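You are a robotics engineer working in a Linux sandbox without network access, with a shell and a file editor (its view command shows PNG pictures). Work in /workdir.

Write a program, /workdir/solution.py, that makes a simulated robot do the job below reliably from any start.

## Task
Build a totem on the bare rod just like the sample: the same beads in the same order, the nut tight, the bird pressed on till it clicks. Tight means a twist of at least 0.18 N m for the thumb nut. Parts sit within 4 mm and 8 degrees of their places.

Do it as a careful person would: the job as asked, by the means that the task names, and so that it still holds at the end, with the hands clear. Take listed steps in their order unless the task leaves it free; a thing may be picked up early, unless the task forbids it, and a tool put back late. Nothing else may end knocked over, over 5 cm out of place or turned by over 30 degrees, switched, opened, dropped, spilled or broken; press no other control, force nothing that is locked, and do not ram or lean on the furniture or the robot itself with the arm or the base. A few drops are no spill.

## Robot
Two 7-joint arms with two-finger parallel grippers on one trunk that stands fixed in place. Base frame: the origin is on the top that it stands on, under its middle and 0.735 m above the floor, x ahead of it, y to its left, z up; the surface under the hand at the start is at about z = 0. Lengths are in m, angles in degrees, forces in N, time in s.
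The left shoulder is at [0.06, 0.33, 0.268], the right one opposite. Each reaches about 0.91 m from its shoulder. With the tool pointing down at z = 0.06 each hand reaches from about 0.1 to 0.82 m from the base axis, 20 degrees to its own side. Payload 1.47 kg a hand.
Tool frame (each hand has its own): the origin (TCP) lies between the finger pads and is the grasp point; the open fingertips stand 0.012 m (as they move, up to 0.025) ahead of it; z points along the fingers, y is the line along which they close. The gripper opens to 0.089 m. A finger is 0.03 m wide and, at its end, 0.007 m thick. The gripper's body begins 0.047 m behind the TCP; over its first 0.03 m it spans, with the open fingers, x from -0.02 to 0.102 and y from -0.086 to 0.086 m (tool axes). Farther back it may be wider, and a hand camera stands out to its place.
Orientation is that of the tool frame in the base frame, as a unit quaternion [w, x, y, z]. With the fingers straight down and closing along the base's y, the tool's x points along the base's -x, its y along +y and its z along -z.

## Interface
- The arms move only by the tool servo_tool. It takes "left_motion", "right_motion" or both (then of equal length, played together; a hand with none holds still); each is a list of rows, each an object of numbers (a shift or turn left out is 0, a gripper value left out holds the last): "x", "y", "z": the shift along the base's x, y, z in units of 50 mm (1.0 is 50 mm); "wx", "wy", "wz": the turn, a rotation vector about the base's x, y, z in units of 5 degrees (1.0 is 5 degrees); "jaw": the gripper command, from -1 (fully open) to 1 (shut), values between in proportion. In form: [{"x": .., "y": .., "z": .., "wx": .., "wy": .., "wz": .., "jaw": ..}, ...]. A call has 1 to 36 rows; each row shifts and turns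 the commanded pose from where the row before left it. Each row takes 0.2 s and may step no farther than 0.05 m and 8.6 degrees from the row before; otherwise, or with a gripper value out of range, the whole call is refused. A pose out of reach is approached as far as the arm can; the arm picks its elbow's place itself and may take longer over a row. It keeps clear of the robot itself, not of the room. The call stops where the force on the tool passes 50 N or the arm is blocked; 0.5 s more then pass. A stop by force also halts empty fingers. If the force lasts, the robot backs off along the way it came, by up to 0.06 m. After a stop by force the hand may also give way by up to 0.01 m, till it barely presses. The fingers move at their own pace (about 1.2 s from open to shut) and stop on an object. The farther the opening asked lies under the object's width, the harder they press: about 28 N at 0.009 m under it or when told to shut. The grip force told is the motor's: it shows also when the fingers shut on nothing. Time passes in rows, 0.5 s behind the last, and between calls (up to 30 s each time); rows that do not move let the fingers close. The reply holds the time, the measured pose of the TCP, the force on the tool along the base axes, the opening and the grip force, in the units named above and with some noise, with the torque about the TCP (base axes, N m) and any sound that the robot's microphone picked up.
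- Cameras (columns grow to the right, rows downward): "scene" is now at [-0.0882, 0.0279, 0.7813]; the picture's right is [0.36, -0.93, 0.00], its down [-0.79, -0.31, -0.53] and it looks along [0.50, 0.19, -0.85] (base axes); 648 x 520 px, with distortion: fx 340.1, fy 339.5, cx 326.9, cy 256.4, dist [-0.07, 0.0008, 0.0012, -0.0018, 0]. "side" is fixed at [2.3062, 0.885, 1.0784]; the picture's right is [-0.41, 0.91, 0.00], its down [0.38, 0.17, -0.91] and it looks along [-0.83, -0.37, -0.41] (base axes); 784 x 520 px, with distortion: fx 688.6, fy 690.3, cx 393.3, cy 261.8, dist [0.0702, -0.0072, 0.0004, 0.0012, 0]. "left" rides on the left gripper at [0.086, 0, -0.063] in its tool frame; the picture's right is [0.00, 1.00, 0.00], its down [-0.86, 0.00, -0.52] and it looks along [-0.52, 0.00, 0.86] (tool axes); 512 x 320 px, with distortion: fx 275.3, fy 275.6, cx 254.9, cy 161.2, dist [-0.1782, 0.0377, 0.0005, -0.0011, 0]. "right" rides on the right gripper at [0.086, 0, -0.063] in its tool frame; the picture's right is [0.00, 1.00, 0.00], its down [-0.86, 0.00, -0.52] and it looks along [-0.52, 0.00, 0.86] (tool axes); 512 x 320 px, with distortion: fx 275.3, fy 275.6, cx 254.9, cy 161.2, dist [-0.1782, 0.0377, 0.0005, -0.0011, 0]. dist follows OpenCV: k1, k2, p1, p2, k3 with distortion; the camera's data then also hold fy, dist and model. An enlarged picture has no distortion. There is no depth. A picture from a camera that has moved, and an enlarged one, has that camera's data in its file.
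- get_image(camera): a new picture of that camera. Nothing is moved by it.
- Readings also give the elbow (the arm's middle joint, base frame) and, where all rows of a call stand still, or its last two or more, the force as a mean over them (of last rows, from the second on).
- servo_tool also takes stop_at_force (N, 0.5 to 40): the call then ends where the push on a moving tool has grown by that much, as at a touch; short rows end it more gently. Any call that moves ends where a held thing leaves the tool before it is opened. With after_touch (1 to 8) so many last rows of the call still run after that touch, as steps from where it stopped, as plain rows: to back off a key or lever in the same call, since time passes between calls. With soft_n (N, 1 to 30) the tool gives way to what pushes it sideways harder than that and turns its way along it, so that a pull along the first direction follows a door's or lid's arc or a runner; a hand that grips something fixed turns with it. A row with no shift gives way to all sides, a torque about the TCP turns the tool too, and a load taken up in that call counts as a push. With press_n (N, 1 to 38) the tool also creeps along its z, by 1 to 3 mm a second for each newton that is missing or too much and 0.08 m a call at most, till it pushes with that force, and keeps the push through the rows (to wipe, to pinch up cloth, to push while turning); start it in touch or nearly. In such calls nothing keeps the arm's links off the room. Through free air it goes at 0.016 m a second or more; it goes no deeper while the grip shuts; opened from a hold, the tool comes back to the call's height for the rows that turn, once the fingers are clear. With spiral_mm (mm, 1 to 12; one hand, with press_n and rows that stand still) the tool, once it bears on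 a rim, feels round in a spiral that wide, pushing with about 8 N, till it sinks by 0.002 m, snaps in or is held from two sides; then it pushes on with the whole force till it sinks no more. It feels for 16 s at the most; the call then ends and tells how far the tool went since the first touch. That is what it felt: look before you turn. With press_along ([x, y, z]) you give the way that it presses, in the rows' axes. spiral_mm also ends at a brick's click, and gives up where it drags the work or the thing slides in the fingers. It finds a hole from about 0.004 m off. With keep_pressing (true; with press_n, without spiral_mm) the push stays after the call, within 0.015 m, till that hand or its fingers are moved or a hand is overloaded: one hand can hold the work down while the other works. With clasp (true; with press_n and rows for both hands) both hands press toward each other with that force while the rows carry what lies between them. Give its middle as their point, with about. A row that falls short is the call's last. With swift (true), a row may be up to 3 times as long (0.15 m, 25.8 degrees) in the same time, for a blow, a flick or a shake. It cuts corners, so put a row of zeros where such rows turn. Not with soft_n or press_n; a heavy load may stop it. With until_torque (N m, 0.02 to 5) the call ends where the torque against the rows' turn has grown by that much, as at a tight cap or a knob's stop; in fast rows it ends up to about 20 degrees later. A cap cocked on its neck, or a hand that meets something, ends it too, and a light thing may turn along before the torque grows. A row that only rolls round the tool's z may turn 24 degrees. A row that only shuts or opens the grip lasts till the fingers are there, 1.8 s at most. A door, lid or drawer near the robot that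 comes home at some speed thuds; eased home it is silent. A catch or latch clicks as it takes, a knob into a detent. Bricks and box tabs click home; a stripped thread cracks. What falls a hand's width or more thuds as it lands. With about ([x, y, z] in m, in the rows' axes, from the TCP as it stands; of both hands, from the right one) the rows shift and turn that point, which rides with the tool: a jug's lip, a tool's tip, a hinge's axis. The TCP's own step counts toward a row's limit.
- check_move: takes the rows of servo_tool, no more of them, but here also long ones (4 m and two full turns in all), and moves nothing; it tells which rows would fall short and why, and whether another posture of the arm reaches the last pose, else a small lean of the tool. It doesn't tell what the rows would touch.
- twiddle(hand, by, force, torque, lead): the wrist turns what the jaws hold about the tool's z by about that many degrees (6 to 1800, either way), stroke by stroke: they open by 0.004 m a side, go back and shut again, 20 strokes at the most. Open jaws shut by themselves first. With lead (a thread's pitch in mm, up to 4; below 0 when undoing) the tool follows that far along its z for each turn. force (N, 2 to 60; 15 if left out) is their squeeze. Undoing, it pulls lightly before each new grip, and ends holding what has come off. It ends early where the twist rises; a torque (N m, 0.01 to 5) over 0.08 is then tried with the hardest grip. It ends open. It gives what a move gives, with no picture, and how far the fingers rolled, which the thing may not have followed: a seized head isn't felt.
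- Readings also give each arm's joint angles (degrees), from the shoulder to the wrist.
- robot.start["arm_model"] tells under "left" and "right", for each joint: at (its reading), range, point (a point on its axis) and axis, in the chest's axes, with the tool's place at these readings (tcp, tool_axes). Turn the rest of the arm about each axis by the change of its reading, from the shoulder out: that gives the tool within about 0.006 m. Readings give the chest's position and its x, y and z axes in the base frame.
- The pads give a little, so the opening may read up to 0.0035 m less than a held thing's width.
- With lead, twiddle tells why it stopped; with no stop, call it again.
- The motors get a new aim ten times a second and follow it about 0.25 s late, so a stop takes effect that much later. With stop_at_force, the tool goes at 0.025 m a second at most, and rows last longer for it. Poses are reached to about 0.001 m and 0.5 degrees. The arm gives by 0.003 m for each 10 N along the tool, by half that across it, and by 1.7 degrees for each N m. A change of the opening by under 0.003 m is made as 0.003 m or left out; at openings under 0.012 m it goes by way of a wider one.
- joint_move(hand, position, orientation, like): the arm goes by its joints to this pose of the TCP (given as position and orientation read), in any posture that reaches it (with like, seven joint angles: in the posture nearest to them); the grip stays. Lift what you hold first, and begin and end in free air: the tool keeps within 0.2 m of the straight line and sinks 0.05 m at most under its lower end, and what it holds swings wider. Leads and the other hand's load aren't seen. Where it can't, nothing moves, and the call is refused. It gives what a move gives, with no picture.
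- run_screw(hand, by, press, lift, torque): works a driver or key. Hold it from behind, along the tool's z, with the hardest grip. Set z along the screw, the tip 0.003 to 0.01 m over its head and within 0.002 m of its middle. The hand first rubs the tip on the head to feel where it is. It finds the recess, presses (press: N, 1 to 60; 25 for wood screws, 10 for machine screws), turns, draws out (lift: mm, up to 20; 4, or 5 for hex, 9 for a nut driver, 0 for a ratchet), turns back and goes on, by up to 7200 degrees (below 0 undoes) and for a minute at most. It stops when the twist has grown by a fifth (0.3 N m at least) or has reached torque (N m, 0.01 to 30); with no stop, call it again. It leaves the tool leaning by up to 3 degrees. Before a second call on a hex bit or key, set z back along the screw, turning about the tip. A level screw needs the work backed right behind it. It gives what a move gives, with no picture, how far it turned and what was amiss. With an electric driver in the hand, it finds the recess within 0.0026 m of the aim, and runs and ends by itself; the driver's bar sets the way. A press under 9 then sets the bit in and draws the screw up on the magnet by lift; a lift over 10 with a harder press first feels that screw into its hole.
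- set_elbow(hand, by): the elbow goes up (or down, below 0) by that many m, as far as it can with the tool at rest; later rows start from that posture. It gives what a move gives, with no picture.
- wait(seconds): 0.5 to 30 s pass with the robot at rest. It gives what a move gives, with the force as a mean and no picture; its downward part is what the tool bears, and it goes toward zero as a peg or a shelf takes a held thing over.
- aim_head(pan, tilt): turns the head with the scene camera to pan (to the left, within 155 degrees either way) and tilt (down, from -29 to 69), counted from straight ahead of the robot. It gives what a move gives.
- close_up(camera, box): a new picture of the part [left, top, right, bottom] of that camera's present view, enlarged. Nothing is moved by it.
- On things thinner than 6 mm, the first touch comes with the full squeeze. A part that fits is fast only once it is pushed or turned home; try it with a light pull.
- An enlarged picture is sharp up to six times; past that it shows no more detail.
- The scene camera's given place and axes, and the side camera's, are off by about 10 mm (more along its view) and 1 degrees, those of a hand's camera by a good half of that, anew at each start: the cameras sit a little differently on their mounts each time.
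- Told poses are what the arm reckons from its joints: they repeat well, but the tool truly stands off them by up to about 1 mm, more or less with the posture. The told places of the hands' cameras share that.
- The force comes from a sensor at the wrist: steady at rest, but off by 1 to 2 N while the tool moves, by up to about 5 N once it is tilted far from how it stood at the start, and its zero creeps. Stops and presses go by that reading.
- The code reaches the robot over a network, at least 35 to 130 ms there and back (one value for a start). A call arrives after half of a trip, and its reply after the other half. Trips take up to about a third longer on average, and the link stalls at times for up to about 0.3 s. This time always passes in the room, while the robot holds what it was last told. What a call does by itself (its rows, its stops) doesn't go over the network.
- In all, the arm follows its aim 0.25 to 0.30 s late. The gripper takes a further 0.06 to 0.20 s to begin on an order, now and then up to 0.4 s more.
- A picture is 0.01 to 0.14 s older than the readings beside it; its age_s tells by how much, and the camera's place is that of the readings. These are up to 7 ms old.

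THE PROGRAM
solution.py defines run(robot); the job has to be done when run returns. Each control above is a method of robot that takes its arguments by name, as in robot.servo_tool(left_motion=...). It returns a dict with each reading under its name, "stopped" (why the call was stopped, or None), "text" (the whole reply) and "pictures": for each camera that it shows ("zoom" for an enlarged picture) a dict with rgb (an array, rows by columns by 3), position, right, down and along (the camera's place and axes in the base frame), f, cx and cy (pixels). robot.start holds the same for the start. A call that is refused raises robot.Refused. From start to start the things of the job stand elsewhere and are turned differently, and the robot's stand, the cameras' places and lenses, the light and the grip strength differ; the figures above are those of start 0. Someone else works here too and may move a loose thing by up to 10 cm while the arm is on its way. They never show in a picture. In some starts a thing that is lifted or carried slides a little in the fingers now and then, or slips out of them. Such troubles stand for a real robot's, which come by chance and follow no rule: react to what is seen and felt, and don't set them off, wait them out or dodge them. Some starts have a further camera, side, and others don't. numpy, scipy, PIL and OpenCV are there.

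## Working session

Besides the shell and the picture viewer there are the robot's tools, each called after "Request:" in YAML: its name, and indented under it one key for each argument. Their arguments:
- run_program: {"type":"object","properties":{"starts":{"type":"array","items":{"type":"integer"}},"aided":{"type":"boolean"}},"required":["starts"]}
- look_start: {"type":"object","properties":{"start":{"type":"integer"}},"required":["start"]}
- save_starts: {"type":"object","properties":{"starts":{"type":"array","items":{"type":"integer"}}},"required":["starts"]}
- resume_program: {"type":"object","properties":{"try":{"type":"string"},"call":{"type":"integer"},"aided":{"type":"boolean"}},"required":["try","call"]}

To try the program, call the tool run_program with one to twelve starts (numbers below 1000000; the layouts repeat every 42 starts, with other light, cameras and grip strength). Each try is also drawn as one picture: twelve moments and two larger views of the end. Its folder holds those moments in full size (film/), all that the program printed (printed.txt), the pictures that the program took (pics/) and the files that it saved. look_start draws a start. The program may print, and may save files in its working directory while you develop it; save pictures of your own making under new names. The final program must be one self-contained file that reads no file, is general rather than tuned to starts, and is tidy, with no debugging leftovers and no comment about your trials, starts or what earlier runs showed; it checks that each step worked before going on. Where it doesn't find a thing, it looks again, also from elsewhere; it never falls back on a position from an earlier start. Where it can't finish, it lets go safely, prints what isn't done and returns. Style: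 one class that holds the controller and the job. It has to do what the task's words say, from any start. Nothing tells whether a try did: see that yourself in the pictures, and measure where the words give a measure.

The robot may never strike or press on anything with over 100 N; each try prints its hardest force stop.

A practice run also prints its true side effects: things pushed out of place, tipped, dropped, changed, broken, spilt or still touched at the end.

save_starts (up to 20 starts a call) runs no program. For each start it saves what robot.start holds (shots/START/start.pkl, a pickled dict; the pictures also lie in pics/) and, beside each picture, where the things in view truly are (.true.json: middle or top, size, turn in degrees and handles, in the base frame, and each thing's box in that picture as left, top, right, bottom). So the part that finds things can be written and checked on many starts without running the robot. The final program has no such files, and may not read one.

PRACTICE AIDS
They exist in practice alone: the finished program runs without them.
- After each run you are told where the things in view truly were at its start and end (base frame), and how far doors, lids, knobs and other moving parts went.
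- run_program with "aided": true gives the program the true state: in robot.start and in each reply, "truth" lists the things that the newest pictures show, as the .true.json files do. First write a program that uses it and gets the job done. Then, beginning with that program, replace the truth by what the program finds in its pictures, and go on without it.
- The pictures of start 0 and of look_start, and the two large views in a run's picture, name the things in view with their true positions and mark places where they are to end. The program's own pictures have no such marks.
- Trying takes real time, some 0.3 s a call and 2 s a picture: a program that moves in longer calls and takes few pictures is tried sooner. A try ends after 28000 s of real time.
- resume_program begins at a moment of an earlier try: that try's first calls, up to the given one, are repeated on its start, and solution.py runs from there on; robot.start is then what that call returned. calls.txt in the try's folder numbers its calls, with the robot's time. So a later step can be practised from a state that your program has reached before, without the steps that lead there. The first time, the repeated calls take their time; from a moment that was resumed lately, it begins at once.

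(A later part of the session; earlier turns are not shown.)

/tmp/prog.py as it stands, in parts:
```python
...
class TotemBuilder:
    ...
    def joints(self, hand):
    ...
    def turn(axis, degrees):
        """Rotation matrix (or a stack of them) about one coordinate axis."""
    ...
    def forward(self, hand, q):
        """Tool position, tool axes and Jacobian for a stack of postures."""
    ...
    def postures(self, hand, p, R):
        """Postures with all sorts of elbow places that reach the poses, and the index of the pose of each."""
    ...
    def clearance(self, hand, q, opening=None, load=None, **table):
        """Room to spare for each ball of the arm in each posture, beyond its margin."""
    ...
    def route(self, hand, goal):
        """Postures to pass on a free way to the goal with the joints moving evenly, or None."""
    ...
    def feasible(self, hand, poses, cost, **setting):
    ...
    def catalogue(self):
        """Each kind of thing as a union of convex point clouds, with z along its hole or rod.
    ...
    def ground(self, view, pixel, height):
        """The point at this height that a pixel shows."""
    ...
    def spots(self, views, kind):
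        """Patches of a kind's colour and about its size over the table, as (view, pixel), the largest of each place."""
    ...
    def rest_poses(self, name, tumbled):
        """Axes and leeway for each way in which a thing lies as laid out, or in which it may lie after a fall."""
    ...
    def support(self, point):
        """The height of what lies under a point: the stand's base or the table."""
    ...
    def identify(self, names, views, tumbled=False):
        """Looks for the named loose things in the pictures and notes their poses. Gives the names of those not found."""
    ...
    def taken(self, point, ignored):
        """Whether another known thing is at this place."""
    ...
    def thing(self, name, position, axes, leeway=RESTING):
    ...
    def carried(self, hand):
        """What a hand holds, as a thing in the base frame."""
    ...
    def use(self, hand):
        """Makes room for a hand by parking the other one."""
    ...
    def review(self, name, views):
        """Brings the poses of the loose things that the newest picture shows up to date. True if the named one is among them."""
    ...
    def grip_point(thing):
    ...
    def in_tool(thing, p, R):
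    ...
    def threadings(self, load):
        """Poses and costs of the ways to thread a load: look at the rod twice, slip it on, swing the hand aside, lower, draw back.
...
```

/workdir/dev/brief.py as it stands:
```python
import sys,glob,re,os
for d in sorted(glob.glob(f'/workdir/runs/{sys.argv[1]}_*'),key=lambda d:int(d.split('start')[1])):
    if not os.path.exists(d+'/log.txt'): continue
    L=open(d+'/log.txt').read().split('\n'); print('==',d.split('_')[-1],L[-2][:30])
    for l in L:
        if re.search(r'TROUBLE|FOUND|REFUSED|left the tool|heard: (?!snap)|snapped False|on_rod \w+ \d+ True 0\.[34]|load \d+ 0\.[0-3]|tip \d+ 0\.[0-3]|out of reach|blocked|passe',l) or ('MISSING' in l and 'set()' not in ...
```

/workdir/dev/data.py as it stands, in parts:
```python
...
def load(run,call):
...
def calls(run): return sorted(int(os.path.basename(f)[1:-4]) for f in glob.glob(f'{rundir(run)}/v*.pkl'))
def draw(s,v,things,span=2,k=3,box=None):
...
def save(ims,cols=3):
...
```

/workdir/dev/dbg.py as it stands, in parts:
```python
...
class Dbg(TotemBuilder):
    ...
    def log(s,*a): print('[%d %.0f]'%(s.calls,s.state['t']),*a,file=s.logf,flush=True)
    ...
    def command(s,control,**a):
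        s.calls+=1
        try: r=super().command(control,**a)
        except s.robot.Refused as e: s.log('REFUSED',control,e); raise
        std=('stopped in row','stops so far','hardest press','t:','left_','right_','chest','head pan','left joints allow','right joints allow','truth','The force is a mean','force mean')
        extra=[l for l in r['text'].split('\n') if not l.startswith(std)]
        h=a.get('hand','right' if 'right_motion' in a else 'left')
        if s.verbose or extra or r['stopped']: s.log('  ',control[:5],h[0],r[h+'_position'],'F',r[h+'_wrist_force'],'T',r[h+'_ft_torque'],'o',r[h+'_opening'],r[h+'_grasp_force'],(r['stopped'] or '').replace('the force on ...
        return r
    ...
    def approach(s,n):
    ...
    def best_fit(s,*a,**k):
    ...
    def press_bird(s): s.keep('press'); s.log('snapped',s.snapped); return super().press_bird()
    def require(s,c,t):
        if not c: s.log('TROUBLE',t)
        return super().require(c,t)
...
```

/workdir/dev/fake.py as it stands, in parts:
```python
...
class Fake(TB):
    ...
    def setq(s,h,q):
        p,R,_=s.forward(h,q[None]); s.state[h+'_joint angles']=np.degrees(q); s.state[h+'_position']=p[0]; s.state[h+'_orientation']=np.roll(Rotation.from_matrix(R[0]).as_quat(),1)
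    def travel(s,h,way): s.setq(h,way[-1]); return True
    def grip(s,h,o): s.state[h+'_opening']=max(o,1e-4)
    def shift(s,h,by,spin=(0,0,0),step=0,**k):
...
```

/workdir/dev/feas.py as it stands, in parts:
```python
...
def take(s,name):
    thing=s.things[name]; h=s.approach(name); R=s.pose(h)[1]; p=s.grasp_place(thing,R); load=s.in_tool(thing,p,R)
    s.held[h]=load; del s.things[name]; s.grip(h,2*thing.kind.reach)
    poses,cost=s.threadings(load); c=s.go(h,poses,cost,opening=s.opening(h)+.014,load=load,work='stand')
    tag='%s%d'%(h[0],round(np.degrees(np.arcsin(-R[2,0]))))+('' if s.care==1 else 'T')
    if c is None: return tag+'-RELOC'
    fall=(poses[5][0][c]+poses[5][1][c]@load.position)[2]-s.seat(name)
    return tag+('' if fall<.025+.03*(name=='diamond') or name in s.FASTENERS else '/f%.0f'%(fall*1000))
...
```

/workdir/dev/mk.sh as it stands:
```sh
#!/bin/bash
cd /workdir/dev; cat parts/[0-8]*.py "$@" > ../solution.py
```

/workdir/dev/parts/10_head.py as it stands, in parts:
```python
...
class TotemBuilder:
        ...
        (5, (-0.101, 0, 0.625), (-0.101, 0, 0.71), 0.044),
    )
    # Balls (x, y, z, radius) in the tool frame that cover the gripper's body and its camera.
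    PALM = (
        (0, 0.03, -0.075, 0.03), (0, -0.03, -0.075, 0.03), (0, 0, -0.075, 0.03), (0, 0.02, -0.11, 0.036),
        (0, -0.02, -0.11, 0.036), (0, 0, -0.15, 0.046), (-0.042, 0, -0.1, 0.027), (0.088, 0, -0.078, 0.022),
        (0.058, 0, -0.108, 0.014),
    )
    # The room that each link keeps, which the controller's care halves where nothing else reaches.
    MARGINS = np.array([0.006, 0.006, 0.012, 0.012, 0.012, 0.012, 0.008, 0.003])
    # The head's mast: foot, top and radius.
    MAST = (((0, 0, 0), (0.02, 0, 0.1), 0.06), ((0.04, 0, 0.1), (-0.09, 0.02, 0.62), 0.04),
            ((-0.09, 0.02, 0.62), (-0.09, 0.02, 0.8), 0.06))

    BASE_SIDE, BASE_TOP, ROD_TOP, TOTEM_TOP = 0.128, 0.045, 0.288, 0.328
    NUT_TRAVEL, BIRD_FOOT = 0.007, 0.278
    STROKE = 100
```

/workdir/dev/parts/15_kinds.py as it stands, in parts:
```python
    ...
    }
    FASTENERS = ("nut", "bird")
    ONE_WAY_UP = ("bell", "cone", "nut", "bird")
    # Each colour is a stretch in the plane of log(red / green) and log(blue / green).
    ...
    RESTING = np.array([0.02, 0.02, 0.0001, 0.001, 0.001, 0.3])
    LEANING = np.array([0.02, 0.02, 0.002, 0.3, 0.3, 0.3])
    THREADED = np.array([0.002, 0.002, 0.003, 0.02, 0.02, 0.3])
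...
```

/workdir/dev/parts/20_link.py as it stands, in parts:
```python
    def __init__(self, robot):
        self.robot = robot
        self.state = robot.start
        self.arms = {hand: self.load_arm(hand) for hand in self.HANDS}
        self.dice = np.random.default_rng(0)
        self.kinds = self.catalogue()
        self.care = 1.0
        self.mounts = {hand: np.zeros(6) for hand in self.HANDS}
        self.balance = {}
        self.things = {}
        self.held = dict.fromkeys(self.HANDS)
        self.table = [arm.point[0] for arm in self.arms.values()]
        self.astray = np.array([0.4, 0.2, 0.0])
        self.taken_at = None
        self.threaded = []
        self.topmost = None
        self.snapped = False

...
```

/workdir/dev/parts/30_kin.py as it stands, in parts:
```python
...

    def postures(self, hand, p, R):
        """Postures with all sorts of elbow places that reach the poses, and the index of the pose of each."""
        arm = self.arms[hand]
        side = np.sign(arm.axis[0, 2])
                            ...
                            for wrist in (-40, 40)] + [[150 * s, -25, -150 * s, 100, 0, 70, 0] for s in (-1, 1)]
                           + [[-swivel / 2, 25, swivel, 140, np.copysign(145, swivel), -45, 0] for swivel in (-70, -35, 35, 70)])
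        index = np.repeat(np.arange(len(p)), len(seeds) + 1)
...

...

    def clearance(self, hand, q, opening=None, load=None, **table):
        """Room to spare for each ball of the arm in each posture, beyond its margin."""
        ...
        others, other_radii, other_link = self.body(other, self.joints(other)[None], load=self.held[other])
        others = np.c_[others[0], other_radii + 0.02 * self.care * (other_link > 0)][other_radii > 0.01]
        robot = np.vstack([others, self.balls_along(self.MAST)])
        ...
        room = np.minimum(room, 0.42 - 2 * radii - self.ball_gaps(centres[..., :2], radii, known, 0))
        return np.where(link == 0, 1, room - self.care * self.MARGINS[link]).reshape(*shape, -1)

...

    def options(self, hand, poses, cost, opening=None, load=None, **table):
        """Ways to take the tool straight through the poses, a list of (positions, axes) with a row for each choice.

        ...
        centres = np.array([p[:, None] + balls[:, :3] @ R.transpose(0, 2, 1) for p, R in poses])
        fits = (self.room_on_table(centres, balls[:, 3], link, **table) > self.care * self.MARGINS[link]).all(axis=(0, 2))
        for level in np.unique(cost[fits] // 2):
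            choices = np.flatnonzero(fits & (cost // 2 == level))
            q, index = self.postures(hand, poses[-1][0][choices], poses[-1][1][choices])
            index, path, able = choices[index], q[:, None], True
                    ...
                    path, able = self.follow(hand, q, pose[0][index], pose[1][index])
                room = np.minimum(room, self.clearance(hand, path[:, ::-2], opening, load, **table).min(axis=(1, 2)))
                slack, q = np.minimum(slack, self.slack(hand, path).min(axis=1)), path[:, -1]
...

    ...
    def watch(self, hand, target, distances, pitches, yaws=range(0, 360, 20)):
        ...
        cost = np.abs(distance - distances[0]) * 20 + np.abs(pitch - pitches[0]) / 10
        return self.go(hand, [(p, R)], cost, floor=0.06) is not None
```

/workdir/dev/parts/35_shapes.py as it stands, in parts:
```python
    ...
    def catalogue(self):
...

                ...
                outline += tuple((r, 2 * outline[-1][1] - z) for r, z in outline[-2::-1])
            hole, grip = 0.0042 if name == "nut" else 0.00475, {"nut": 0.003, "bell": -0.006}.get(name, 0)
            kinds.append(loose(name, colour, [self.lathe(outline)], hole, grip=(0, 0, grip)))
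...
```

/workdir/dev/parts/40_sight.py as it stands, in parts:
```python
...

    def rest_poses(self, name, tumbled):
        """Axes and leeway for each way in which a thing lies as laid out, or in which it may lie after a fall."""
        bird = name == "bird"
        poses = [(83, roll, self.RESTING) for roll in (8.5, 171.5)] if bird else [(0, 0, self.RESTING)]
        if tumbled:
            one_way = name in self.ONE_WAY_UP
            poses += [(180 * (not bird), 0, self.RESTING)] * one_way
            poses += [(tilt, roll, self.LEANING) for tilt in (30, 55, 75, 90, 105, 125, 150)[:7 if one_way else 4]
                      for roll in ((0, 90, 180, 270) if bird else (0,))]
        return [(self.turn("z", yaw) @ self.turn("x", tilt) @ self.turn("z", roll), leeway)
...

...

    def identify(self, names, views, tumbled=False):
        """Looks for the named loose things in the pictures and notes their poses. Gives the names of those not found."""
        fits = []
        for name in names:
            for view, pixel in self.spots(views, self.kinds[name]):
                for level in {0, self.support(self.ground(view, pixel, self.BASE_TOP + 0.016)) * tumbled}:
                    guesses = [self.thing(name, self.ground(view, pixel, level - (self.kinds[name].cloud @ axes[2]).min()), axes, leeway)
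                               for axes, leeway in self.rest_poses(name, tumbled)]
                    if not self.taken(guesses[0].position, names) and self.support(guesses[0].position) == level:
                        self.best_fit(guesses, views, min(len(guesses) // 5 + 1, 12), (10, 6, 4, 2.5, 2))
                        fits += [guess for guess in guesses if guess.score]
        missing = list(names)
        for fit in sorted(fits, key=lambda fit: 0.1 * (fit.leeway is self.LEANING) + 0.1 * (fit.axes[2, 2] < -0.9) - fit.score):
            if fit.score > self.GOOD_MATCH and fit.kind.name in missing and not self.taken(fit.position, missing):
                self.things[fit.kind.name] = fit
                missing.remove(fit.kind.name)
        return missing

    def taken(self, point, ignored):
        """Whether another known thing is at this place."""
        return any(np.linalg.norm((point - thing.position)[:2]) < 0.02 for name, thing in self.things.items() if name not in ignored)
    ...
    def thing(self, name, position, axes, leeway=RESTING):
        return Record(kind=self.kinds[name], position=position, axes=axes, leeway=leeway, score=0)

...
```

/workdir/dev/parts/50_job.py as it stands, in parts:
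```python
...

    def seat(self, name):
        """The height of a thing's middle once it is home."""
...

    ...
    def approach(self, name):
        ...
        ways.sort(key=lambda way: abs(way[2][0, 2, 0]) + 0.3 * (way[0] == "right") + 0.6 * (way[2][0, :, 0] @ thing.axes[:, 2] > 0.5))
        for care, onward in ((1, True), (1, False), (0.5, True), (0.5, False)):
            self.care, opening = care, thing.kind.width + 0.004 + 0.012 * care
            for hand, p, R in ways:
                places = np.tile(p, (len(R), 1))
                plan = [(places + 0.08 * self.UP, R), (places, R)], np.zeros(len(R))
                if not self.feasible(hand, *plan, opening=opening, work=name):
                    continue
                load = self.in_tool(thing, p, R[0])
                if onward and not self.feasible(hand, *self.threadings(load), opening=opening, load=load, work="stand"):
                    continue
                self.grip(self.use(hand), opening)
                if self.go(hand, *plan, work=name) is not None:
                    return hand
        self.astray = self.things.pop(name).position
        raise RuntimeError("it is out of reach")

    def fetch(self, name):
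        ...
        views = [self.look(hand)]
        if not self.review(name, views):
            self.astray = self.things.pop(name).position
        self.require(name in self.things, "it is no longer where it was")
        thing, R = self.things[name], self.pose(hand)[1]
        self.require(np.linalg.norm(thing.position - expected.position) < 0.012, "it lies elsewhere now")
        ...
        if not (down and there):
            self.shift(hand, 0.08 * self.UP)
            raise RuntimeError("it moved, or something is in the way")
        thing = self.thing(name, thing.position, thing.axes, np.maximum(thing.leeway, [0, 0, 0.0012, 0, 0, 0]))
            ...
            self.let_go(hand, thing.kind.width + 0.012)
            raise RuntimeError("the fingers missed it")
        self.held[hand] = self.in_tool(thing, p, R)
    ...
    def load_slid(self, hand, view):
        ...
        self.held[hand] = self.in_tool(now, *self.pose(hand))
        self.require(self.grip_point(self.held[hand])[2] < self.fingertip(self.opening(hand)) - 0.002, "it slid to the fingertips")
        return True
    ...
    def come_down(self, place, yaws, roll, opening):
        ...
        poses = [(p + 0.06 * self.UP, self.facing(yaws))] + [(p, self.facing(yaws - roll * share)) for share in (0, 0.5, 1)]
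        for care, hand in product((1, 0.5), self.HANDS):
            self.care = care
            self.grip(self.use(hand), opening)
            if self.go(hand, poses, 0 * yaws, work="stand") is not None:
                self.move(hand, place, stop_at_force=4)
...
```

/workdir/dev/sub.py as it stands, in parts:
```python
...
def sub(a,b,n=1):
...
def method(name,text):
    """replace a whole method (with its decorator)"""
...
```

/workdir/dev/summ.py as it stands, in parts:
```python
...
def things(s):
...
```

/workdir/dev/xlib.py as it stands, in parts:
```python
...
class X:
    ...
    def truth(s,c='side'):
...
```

```bash
cd /workdir/dev; cat > r_x.py <<'E'
def run(robot):
    s=Dbg(robot,resume='/workdir/runs/040_start1/78_thread.ckpt'); h='left'
    def jm(deg,like=True):
        q=np.radians(deg); p,R,_=s.forward(h,q[None]); t=s.state['t']
        try: r=s.command("joint_move",hand=h,position=p[0].tolist(),like=list(map(float,deg)),orientation=np.roll(Rotation.from_matrix(R[0]).as_quat(),1).tolist())
        except s.robot.Refused as e: print(np.round(deg),'REFUSED',e); return False
        print(np.round(deg),'->',np.round(r[h+'_joint angles']),'%.1fs'%(r['t']-t),[l for l in r['text'].split('\n') if 'allow' in l][:1]); return True
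    a=np.array([43,52,-78,110,-124,-68,4.]); b=np.array([35,-42,-19,126,-12,94,20.]); print(s.state[h+'_joint angles'])
    for f in (.28,.31,.34,.38,.42,.46,.5,.55,.6,.68,.75,.6,.5,.42,.34,.25,.75,.25,.6,.25,1): jm(a+f*(b-a))
E
./mk.sh dbg.py r_x.py; grep -n "TROUBLE\|confirm bell" ../runs/040_start14/log.txt | tail -14 | cut -c1-120; cat > /tmp/a.py <<'E'
from data import *
import re
ims=[]
cs=[463]+[int(m) for m in re.findall(r'load (\d+) 0\.[012]',open('/workdir/runs/040_start14/log.txt').read())][1:3]
for c in cs:
    s,v=load('040_start14',c); t=s.carried('left'); print(c,t.position-s.truth['bell']['centre'],t.axes[:,2],s.truth['bell']['tilt']); ims.append(draw(s,v,[t],k=1))
c=int(re.findall(r'confirm bell (\d+) False',open('/workdir/runs/040_start14/log.txt').read())[-1]); s,v=load('040_start14',c); t=s.things['bell']; print(c,t.position,t.axes[:,2],s.truth['bell']); ims.append(draw(s,v,[t],k=1))
save(ims,2)
E
PYTHONPATH=.:$PYTHONPATH python3 /tmp/a.py
```

```text
266:[558 733] TROUBLE it slipped
274:[573 758]   confirm bell 573 False 0.20 err [-2.9 -1.   9.2] tilt 180
285:[602 799] TROUBLE it slipped
304:[645 861] TROUBLE it slipped
312:[659 886]   confirm bell 659 True 0.48 err [-1.5  1.2  9.3] tilt 180
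313:[662 890]   confirm bell 662 True 0.37 err [ 1.  -2.5 14.2] tilt 180
315:[667 899]   confirm bell 667 False 0.26 err [-0.5 -0.  13.6] tilt 180
316:[670 904]   confirm bell 670 True 0.44 err [-5.3 11.   7.7] tilt 180
318:[674 908]   confirm bell 674 True 0.52 err [-2.   5.7  7.9] tilt 180
319:[677 912]   confirm bell 677 True 0.45 err [-2.3 13.2  8.2] tilt 180
321:[681 916]   confirm bell 681 True 0.46 err [-2.   6.4  8.6] tilt 180
322:[684 920]   confirm bell 684 True 0.43 err [-2.4 12.   7.8] tilt 180
324:[688 924]   confirm bell 688 True 0.48 err [-2.   5.8  8.1] tilt 180
325:[691 928]   confirm bell 691 True 0.43 err [-3.  13.1  8.7] tilt 180
463 [-0.0018 -0.0032 -0.0029] [0.0073 0.001  1.    ] 1
513 [-0.0009 -0.0052 -0.0032] [-0.0002 -0.0008  1.    ] 3
558 [ 0.0019  0.0031 -0.0027] [0.0066 0.001  1.    ] 1
667 [0.364  0.0015 0.0312] [ 0.2562 -0.5186  0.8157] {'name': 'bell bead', 'centre': [0.363, 0.004, 0.017], 'size': [0.052, 0.052, 0.034], 'yaw': -46.0, 'tilt': 180, 'foot_top_z': [0.0, 0.034]}
```

Request:
resume_program:
  try: "040_start1"
  call: 79

```text
start 1: the program ran to its end; ended at 177 s after 21 calls; force stops 0; side effects: totem teal ball is still touched; picture: runs/041_start1/film.png
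truly, at the start (base frame, m): totem stand middle [0.334, 0.337, 0.144], turned 99.0 degrees; ball bead middle [0.47, 0.385, 0.02], turned 126.0 degrees; saucer bead middle [0.377, 0.473, 0.009], turned 20.0 degrees; melon bead middle [0.509, 0.498, 0.018], turned -72.0 degrees; drum bead middle [0.186, 0.327, 0.015], turned -78.0 degrees; diamond bead middle [0.291, 0.175, 0.015], turned 96.0 degrees; bell bead middle [0.489, 0.577, 0.017], turned 14.0 degrees; berry bead middle [0.252, 0.481, 0.014], turned 25.0 degrees; thumb nut middle [0.444, 0.173, 0.007], turned 83.0 degrees; bird finial middle [0.176, 0.477, 0.012], turned 98.0 degrees; sample totem middle [0.048, 0.491, 0.163], turned 125.0 degrees
truly, at the end (base frame, m): totem stand middle [0.334, 0.337, 0.144], turned 99.0 degrees; ball bead middle [0.658, 0.365, 0.182], turned 144.0 degrees; saucer bead middle [0.377, 0.473, 0.009], turned 20.0 degrees; melon bead middle [0.509, 0.498, 0.018], turned -72.0 degrees; drum bead middle [0.186, 0.327, 0.015], turned -78.0 degrees; diamond bead middle [0.291, 0.175, 0.015], turned 96.0 degrees; bell bead middle [0.489, 0.577, 0.017], turned 14.0 degrees; berry bead middle [0.252, 0.481, 0.014], turned 25.0 degrees; thumb nut middle [0.444, 0.173, 0.007], turned 83.0 degrees; bird finial middle [0.176, 0.477, 0.012], turned 98.0 degrees; cone bead middle [0.46, 0.24, 0.016], turned 90.0 degrees; barrel bead middle [0.37, 0.14, 0.023], turned 90.0 degrees
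[39.6, 27.9, -61.6, 114.2, -95.8, -26.9, 6.8]
[ 41.  26. -61. 114. -93. -23.   8.] -> [ 39.  25. -60. 114. -95. -22.  11.] 1.0s []
[ 41.  23. -60. 115. -89. -18.   9.] -> [ 39.  22. -57. 115. -89. -16.   8.] 1.0s []
[ 40.  20. -58. 115. -86. -13.   9.] -> [ 39.  20. -57. 115. -87. -13.  11.] 0.9s []
[ 40.  16. -56. 116. -81.  -6.  10.] -> [ 38.  16. -53. 116. -80.  -6.   8.] 1.2s []
[ 40.  13. -53. 117. -77.   0.  11.] -> [ 40.  13. -53. 117. -76.  -0.  10.] 1.0s []
[ 39.   9. -51. 117. -72.   7.  11.] -> [ 41.   9. -52. 117. -72.   6.  11.] 1.0s []
[ 39.   5. -48. 118. -68.  13.  12.] -> [ 41.   6. -51. 118. -67.  13.  12.] 1.0s []
[ 39.   0. -46. 119. -62.  21.  13.] -> [ 43.   0. -50. 119. -62.  21.  13.] 1.0s []
[ 38.  -4. -43. 120. -57.  29.  14.] -> [ 44.  -5. -48. 119. -57.  30.  14.] 1.0s []
[ 38. -12. -38. 121. -48.  42.  15.] -> [ 36. -12. -36. 121. -47.  42.  14.] 1.3s []
[ 37. -18. -34. 122. -40.  54.  16.] -> [ 36. -18. -33. 122. -40.  53.  16.] 1.1s []
[ 38.  -4. -43. 120. -57.  29.  14.] -> [ 32.  -4. -37. 120. -56.  28.  13.] 1.3s []
[ 39.   5. -48. 118. -68.  13.  12.] -> [ 37.   5. -46. 118. -69.  14.  13.] 1.2s []
[ 40.  13. -53. 117. -77.   0.  11.] -> [ 38.  12. -51. 117. -77.   0.  10.] 1.1s []
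[ 40.  20. -58. 115. -86. -13.   9.] -> [ 39.  19. -56. 116. -84. -12.   8.] 1.1s []
[ 41.  28. -63. 114. -96. -28.   8.] -> [ 40.  27. -61. 114. -97. -26.   8.] 1.1s []
[ 37. -18. -34. 122. -40.  54.  16.] REFUSED it found no way there; nothing moved
[ 41.  28. -63. 114. -96. -28.   8.] -> [ 40.  27. -61. 114. -97. -26.   8.] 1.0s []
[ 38.  -4. -43. 120. -57.  29.  14.] REFUSED it found no way there; nothing moved
[ 41.  28. -63. 114. -96. -28.   8.] -> [ 40.  27. -61. 114. -96. -26.   8.] 1.0s []
[ 35. -42. -19. 126. -12.  94.  20.] REFUSED it found no way there; nothing moved
```

View /tmp/m.png

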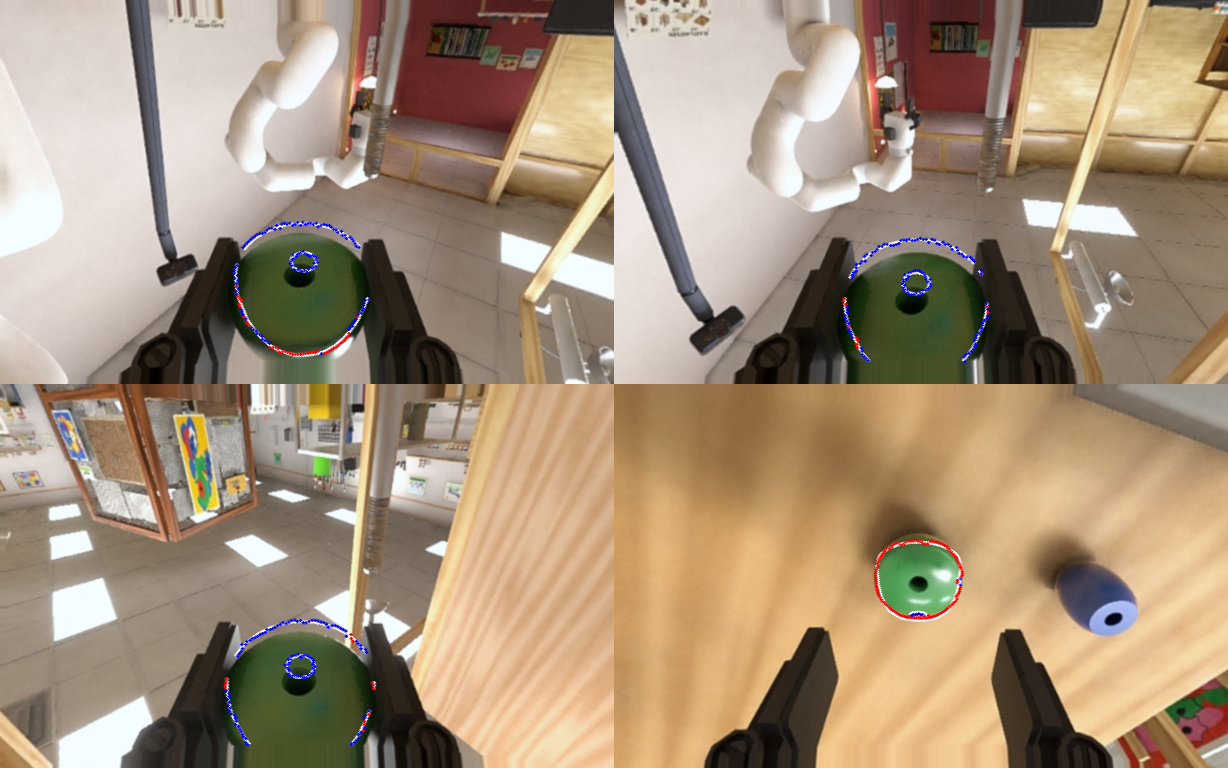

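```bash
cd /workdir/dev; cat > /tmp/a.py <<'E'
from fake import *
from scipy.spatial import ConvexHull, Delaunay
s=TB.__new__(TB); K=s.catalogue(); rng=np.random.default_rng(0)
for n,k in K.items():
    if n in('sample','stand','rod'): continue
    P=rng.uniform(-.04,.04,(300000,3)); ins=np.any([Delaunay(p).find_simplex(P)>=0 for p in k.parts],axis=0); com=P[ins].mean(0)
    if n!='bird':
        t=np.arange(0,181,7.5); h=-((k.cloud-[0,0,com[2]])@s.turn('x',t)[:,2].T).min(0)*1000
        print(n,'com %.1f'%(com[2]*1000),' '.join('%.0f:%.1f'%(a,b) for a,b in zip(t,h) if n in s.ONE_WAY_UP or a<=90)); continue
    C=np.vstack([k.cloud,[[.029,0,.0155]]])-com; U=rng.normal(size=(600,3)); U/=np.linalg.norm(U,axis=1,keepdims=True)
    for it in range(500):
        T=U[:,None]+rng.normal(size=(600,8,3))*.03; T[:,0]=U; T/=np.linalg.norm(T,axis=2,keepdims=True); H=-(T@C.T).min(2); U=T[np.arange(600),H.argmin(1)]
    import collections
    print(com,collections.Counter((int(round(np.degrees(np.arccos(u[2]))/6)*6),int(round(np.degrees(np.arctan2(u[0],u[1]))/6)*6),round(-1000*(C@u).min())) for u in U).most_common(10))
E
PYTHONPATH=.:$PYTHONPATH python3 /tmp/a.py
```

```text
ball com -0.0 0:20.0 8:21.4 15:22.5 22:23.2 30:23.5 38:23.6 45:23.8 52:23.5 60:23.6 68:23.7 75:23.5 82:23.6 90:23.7
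saucer com 0.1 0:9.1 8:10.7 15:12.2 22:14.4 30:17.1 38:19.5 45:21.6 52:23.3 60:24.8 68:26.2 75:27.2 82:27.7 90:27.8
melon com 0.0 0:18.0 8:19.7 15:21.1 22:22.1 30:22.7 38:23.0 45:23.7 52:24.0 60:23.9 68:23.4 75:23.2 82:22.8 90:22.6
drum com 0.0 0:15.0 8:17.1 15:18.9 22:20.5 30:21.9 38:23.0 45:23.6 52:23.9 60:23.7 68:23.3 75:22.6 82:21.6 90:20.3
diamond com 0.0 0:15.0 8:16.6 15:17.9 22:18.9 30:19.6 38:20.0 45:20.0 52:21.5 60:22.9 68:24.1 75:25.0 82:25.3 90:25.4
berry com 0.1 0:13.6 8:15.0 15:16.2 22:17.1 30:17.7 38:18.0 45:17.9 52:17.7 60:17.6 68:17.8 75:17.8 82:17.6 90:17.7
barrel com -0.1 0:22.9 8:24.4 15:25.5 22:26.1 30:26.3 38:26.0 45:25.3 52:24.2 60:22.6 68:20.7 75:19.6 82:18.7 90:18.2
bell com -2.4 0:14.6 8:17.6 15:20.2 22:22.4 30:24.3 38:25.8 45:27.0 52:27.8 60:28.2 68:28.1 75:27.5 82:26.5 90:25.4 98:24.2 105:23.6 112:23.5 120:23.4 128:23.7 135:23.8 142:23.5 150:23.0 158:22.7 165:21.9 172:20.8 180:19.4
cone com -3.3 0:12.2 8:14.7 15:17.0 22:18.9 30:20.6 38:22.3 45:23.8 52:24.8 60:25.4 68:25.5 75:25.2 82:24.5 90:23.8 98:22.8 105:21.4 112:19.6 120:19.3 128:20.5 135:21.4 142:21.9 150:22.0 158:21.7 165:21.1 172:20.1 180:18.8
nut com 0.8 0:7.8 8:9.0 15:10.1 22:11.0 30:11.7 38:12.3 45:12.6 52:12.7 60:12.5 68:12.3 75:13.1 82:13.8 90:14.2 98:14.9 105:15.3 112:15.5 120:15.4 128:15.1 135:14.4 142:13.6 150:12.5 158:11.2 165:9.7 172:8.0 180:6.2
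[ 0.0002  0.     -0.0008] [((84, -174, 11), 269), ((84, -6, 12), 251), ((60, 90, 21), 32), ((168, 90, 22), 24), ((0, -102, 23), 3), ((0, -78, 23), 2), ((0, -96, 23), 1), ((0, 18, 23), 1), ((0, -12, 23), 1), ((0, 48, 23), 1)]
```

```bash
cd /workdir/dev; cat > /tmp/g.py <<'E'
from sub import *
sub('''    FASTENERS = ("nut", "bird")
''','''    # The tilts at which a thing can come to rest after a fall.
    TUMBLED = {"ball": (45, 67, 90), "melon": (72, 90), "drum": (90,), "diamond": (42,), "berry": (50, 70, 90), "barrel": (90,),
               "bell": (105, 128, 180), "cone": (117, 180), "nut": (50, 90, 180), "bird": (0, 60, 168)}
    FASTENERS = ("nut", "bird")
''')
sub('''    LEANING = np.array([0.02, 0.02, 0.002, 0.3, 0.3, 0.3])''','''    LEANING = np.array([0.02, 0.02, 0.001, 0.15, 0.15, 0.3])''')
method('rest_poses','''    def rest_poses(self, name, tumbled):
        """The ways in which a thing lies as laid out, or may lie after a fall: tilt, axes at all headings, leeway, handicap."""
        poses = [(83, 8.5, 0), (83, 171.5, 0)] if name == "bird" else [(0, 0, 0)]
        poses += [(tilt, 90, 0.1) for tilt in self.TUMBLED.get(name, ()) if tumbled]
        for tilt, roll, handicap in poses:
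            yaws = np.arange(0, 360, 20 if name == "bird" or tilt % 180 else 360)
            leeway = self.LEANING if handicap and tilt % 180 else self.RESTING
            yield tilt, self.turn("z", yaws) @ self.turn("x", tilt) @ self.turn("z", roll), leeway, handicap
''')
method('identify','''    def identify(self, names, views, tumbled=False):
        """Looks for the named loose things in the pictures and notes their poses. Gives the names of those not found."""
        fits = []
        for name in names:
            kind = self.kinds[name]
            for (view, pixel), (tilt, turns, leeway, handicap) in product(self.spots(views, kind), self.rest_poses(name, tumbled)):
                for level in {0, self.support(self.ground(view, pixel, self.BASE_TOP + 0.016)) * tumbled}:
                    place = self.ground(view, pixel, level - (kind.cloud @ turns[0, 2]).min())
                    if self.taken(place, names) or self.support(place) != level:
                        continue
                    fit = self.best_fit([self.thing(name, place, axes, leeway) for axes in turns], views, 4, (10, 6, 4, 2.5, 2))
                    if fit.score > self.GOOD_MATCH and abs(np.degrees(np.arccos(fit.axes[2, 2].clip(-1, 1))) - tilt) < 16:
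                        fits.append((handicap - fit.score, fit))
        missing = list(names)
        for _, fit in sorted(fits, key=lambda ranked: ranked[0]):
            if fit.kind.name in missing and not self.taken(fit.position, missing):
                self.things[fit.kind.name] = fit
                missing.remove(fit.kind.name)
        return missing
''')
sub('''leeway=leeway, score=0)''','''leeway=leeway)''')
sub('''"bell": -0.006}''','''"bell": -0.01}''')
sub('''        self.require(self.grip_point(self.held[hand])[2] < self.fingertip''','''        depth = min(self.held[hand].position[2], self.grip_point(self.held[hand])[2])
        self.require(depth < self.fingertip''')
# care as a plain argument
sub('''        self.care = 1.0
''','')
sub('''    # The room that each link keeps, which the controller's care halves where nothing else reaches.
''','''    # The room that each link keeps, times a care factor: the lower one is used only where nothing else reaches.
    CARES = (1, 0.5)
''')
sub('''    def postures(self, hand, p, R):
        """Postures with all sorts of elbow places that reach the poses, and the index of the pose of each."""
''','''    def postures(self, hand, p, R, flipped):
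        """Postures with all sorts of elbow places, and on request a flipped wrist, that reach the poses; also their poses' indices."""
''')
sub('''for swivel in (-70, -35, 35, 70)])''','''for swivel in (-70, -35, 35, 70)] * flipped)''')
sub('''    def clearance(self, hand, q, opening=None, load=None, **table):''','''    def clearance(self, hand, q, opening=None, load=None, care=1, **table):''')
sub('''0.02 * self.care *''','''0.02 * care *''')
sub('''room - self.care * self.MARGINS''','''room - care * self.MARGINS''')
sub('''> self.care * self.MARGINS''','''> care * self.MARGINS''')
sub('''    def options(self, hand, poses, cost, opening=None, load=None, **table):''','''    def options(self, hand, poses, cost, opening=None, load=None, care=1, **table):''')
sub('''poses[-1][1][choices])''','''poses[-1][1][choices], flipped=care < 1)''')
sub('''path[:, ::-2], opening, load, **table)''','''path[:, ::-2], opening, load, care, **table)''')
method('go','''    def go(self, hand, poses, cost, cares=CARES, **setting):
        """Takes a hand to the start of the best way through the poses (see options). Gives the choice, or None."""
        for care in cares:
            for index, q in self.options(hand, poses, cost, care=care, **setting):
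                way = self.route(hand, q)
                if way and all(self.travel(hand, self.joints(hand), goal) for goal in way):
                    return index
        return None
''')
sub('''[(p, R)], cost, floor=0.06)''','''[(p, R)], cost, cares=[1], floor=0.06)''')
method('travel','''    def travel(self, hand, start, goal):
        """Goes between two postures in legs short enough that the joints move evenly. False if the robot refuses."""
        wrist = 0.8 if min(start[5], goal[5]) > 0.35 else 0.25
        legs = int((np.abs(goal - start) / [0.6, 0.6, 0.6, 0.6, 0.8, wrist, 2.0]).max()) + 1
        q = np.linspace(start, goal, legs + 1)
        for last, posture, p, R in zip(q, q[1:], *self.forward(hand, q[1:])[:2]):
            try:
                reply = self.command("joint_move", hand=hand, position=p.tolist(), like=np.degrees(posture).tolist(),
                                     orientation=np.roll(Rotation.from_matrix(R).as_quat(), 1).tolist())
                self.require(not reply["stopped"], reply["stopped"])
            except self.robot.Refused:
                half = (last + posture) / 2
                if np.abs(posture - last).max() < 0.15 or not (self.travel(hand, last, half) and self.travel(hand, half, posture)):
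                    return False
        return True
''')
sub('''        for care, onward in ((1, True), (1, False), (0.5, True), (0.5, False)):
            self.care, opening = care, thing.kind.width + 0.004 + 0.012 * care
            for hand, p, R in ways:
                places = np.tile(p, (len(R), 1))
                plan = [(places + 0.08 * self.UP, R), (places, R)], np.zeros(len(R))
                if not self.feasible(hand, *plan, opening=opening, work=name):
                    continue
                load = self.in_tool(thing, p, R[0])
                if onward and not self.feasible(hand, *self.threadings(load), opening=opening, load=load, work="stand"):
                    continue
                self.grip(self.use(hand), opening)
                if self.go(hand, *plan, work=name) is not None:
                    return hand
''','''        for onward, care, (hand, p, R) in product((True, False), self.CARES, ways):
            opening, places = thing.kind.width + 0.004 + 0.012 * care, np.tile(p, (len(R), 1))
            plan = [(places + 0.08 * self.UP, R), (places, R)], np.zeros(len(R))
            if not self.feasible(hand, *plan, opening=opening, care=care, work=name):
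                continue
            load = self.in_tool(thing, p, R[0])
            if onward and not self.feasible(hand, *self.threadings(load), opening=opening, load=load, care=care, work="stand"):
                continue
            self.grip(self.use(hand), opening)
            if self.go(hand, *plan, cares=[care], work=name) is not None:
                return hand
''')
sub('''        for care, hand in product((1, 0.5), self.HANDS):
            self.care = care
            self.grip(self.use(hand), opening)
            if self.go(hand, poses, 0 * yaws, work="stand") is not None:''','''        for care, hand in product(self.CARES, self.HANDS):
            self.grip(self.use(hand), opening)
            if self.go(hand, poses, 0 * yaws, cares=[care], work="stand") is not None:''')
sub('''            self.shift(hand, 0.08 * self.UP)
            raise RuntimeError("it moved, or something is in the way")''','''            self.shift(hand, 0.08 * self.UP)
            raise self.lost(name, "it moved, or something is in the way")''')
sub('''        if not self.review(name, views):
            self.astray = self.things.pop(name).position
        self.require(name in self.things, "it is no longer where it was")
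''','''        if not self.review(name, views):
            raise self.lost(name, "it is no longer where it was")
''')
sub('''        self.astray = self.things.pop(name).position
        raise RuntimeError("it is out of reach")''','''        raise self.lost(name, "it is out of reach")''')
sub('''            raise RuntimeError("the fingers missed it")''','''            raise self.lost(name, "the fingers missed it")''')
sub('''    def seat(self''','''    def lost(self, name, trouble):
        """Forgets a thing's pose, so that it is looked for afresh. Gives the error to raise."""
        self.astray = self.things.pop(name).position
        return RuntimeError(trouble)

    def seat(self''')
E
PYTHONPATH=.:$PYTHONPATH python3 /tmp/g.py
python3 - <<'E'
import re
s=open('fake.py').read(); s=s.replace("def travel(s,h,way): s.setq(h,way[-1]); return True","def travel(s,h,a,b): s.setq(h,b); return True\n    def options(s,*a,care=1,**k):\n        s.care=care; return super().options(*a,care=care,**k)"); open('fake.py','w').write(s)
s=open('feas.py').read(); s=s.replace("    if c is None: return","    tag+='' if s.care==1 else 't'\n    if c is None: return").replace("h=s.approach(name);","h=s.approach(name); ca=s.care;").replace("('' if s.care==1 else 'T')","('' if ca==1 else 'T')"); open('feas.py','w').write(s)
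s=open('dbg.py').read()
s=s.replace("""        if s.verbose or extra""","""        if control=='joint_move' and np.abs(np.subtract(r[h+'_joint angles'],a['like'])).max()>15: s.log('ASTRAY',np.round(a['like']),np.round(r[h+'_joint angles']))
        if s.verbose or extra""")
s=s.replace("""    def require(s,c,t):""","""    def lost(s,n,t): s.log('TROUBLE',t); return super().lost(n,t)
    def go(s,h,*a,**k):
        r=super().go(h,*a,**k)
        if r is not None and s.care<1: s.log('TIGHT',k.get('work'),np.degrees(s.joints(h)).round())
        return r
    def options(s,*a,care=1,**k): s.care=care; return super().options(*a,care=care,**k)
    def require(s,c,t):""")
open('dbg.py','w').write(s)
s=open('brief.py').read(); s=s.replace("TROUBLE|","TROUBLE|ASTRAY|TIGHT|LAID|LAYING|leant|"); open('brief.py','w').write(s)
E
cat > /tmp/a.py <<'E'
from data import *
for run,n,last in (('040_start14','bell',(421,474,659,667)),('040_start14','melon',(165,168)),('037_start53','diamond',(221,)),('037_start53','bird',(339,360,366)),('037_start52','nut',(319,344,364))):
  for l in last:
    cs=[c for c in calls(run) if c<=l][-2:]
    for cc in (cs,cs[-1:]):
        s,v=load(run,cc[-1]); V=[load(run,c)[1] for c in cc]; s.things.pop(n,0); t0=time.time(); m=s.identify([n],V,True); t=s.things.get(n)
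        print(run,n,cc,m or ((1000*(t.position-s.truth[n]['centre'])).round(),round(np.degrees(np.arccos(t.axes[2,2]))),s.truth[n]['tilt'],round(float(t.score),2)),'%.1fs'%(time.time()-t0))
E
PYTHONPATH=.:$PYTHONPATH python3 /tmp/a.py & python3 feas.py 0 1 7 11 14 40; wait
```

```text
040_start14 bell [419, 421] (array([-1.,  1.,  0.]), 180, 180, 0.77) 1.5s
040_start14 bell [421] (array([-2.,  1.,  0.]), 180, 180, 0.69) 0.8s
040_start14 bell [472, 474] (array([-2.,  1.,  0.]), 180, 180, 0.82) 1.5s
040_start14 bell [474] (array([-2.,  1.,  0.]), 180, 180, 0.76) 0.8s
040_start14 bell [656, 659] (array([-0.,  1.,  0.]), 180, 180, 0.7) 0.4s
040_start14 bell [659] (array([-0.,  1.,  0.]), 180, 180, 0.64) 0.3s
040_start14 bell [662, 667] (array([-0.,  1.,  0.]), 180, 180, 0.6) 1.6s
040_start14 bell [667] (array([-1.,  0.,  0.]), 180, 180, 0.68) 0.5s
040_start14 melon [163, 165] (array([-1.,  1., -0.]), 83, 97, 0.52) 0.3s
040_start14 melon [165] ['melon'] 0.2s
040_start14 melon [165, 168] (array([-1.,  0.,  0.]), 99, 97, 0.78) 0.9s
040_start14 melon [168] (array([-1.,  1.,  0.]), 81, 97, 0.75) 0.3s
037_start53 diamond [218, 221] (array([-1., -0., -0.]), 0, 180, 0.87) 0.2s
037_start53 diamond [221] (array([-1., -1.,  0.]), 0, 180, 0.84) 0.1s
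037_start53 bird [337, 339] (array([-2., -1.,  1.]), 83, 84, 0.62) 2.2s
037_start53 bird [339] (array([-1., -0.,  1.]), 83, 84, 0.59) 1.1s
037_start53 bird [356, 360] (array([2., 6., 1.]), 83, 84, 0.51) 1.0s
037_start53 bird [360] (array([2., 6., 1.]), 83, 84, 0.51) 0.5s
037_start53 bird [363, 366] (array([-2., -0.,  1.]), 83, 84, 0.69) 1.0s
037_start53 bird [366] (array([-2., -0.,  1.]), 83, 84, 0.68) 0.5s
037_start52 nut [317, 319] (array([-1., -1., -0.]), 0, 0, 0.75) 0.3s
037_start52 nut [319] (array([-1., -1., -0.]), 0, 0, 0.69) 0.1s
037_start52 nut [341, 344] (array([ 0.,  0., -0.]), 0, 0, 0.8) 0.6s
037_start52 nut [344] (array([ 1., -0., -0.]), 0, 0, 0.71) 0.1s
037_start52 nut [362, 364] (array([ 0.,  1., -0.]), 0, 0, 0.73) 0.3s
037_start52 nut [364] (array([-0.,  1., -0.]), 0, 0, 0.67) 0.1s
0 nut:l-15T 44s
1 drum:l30T berr:l-15 bird:l-30 43s
7 bird:l-15 9s
11 drum:l-15 bird:l0T 15s
14 diam:l-15 berr:l-15 14s
40 bird:r0 18s
```

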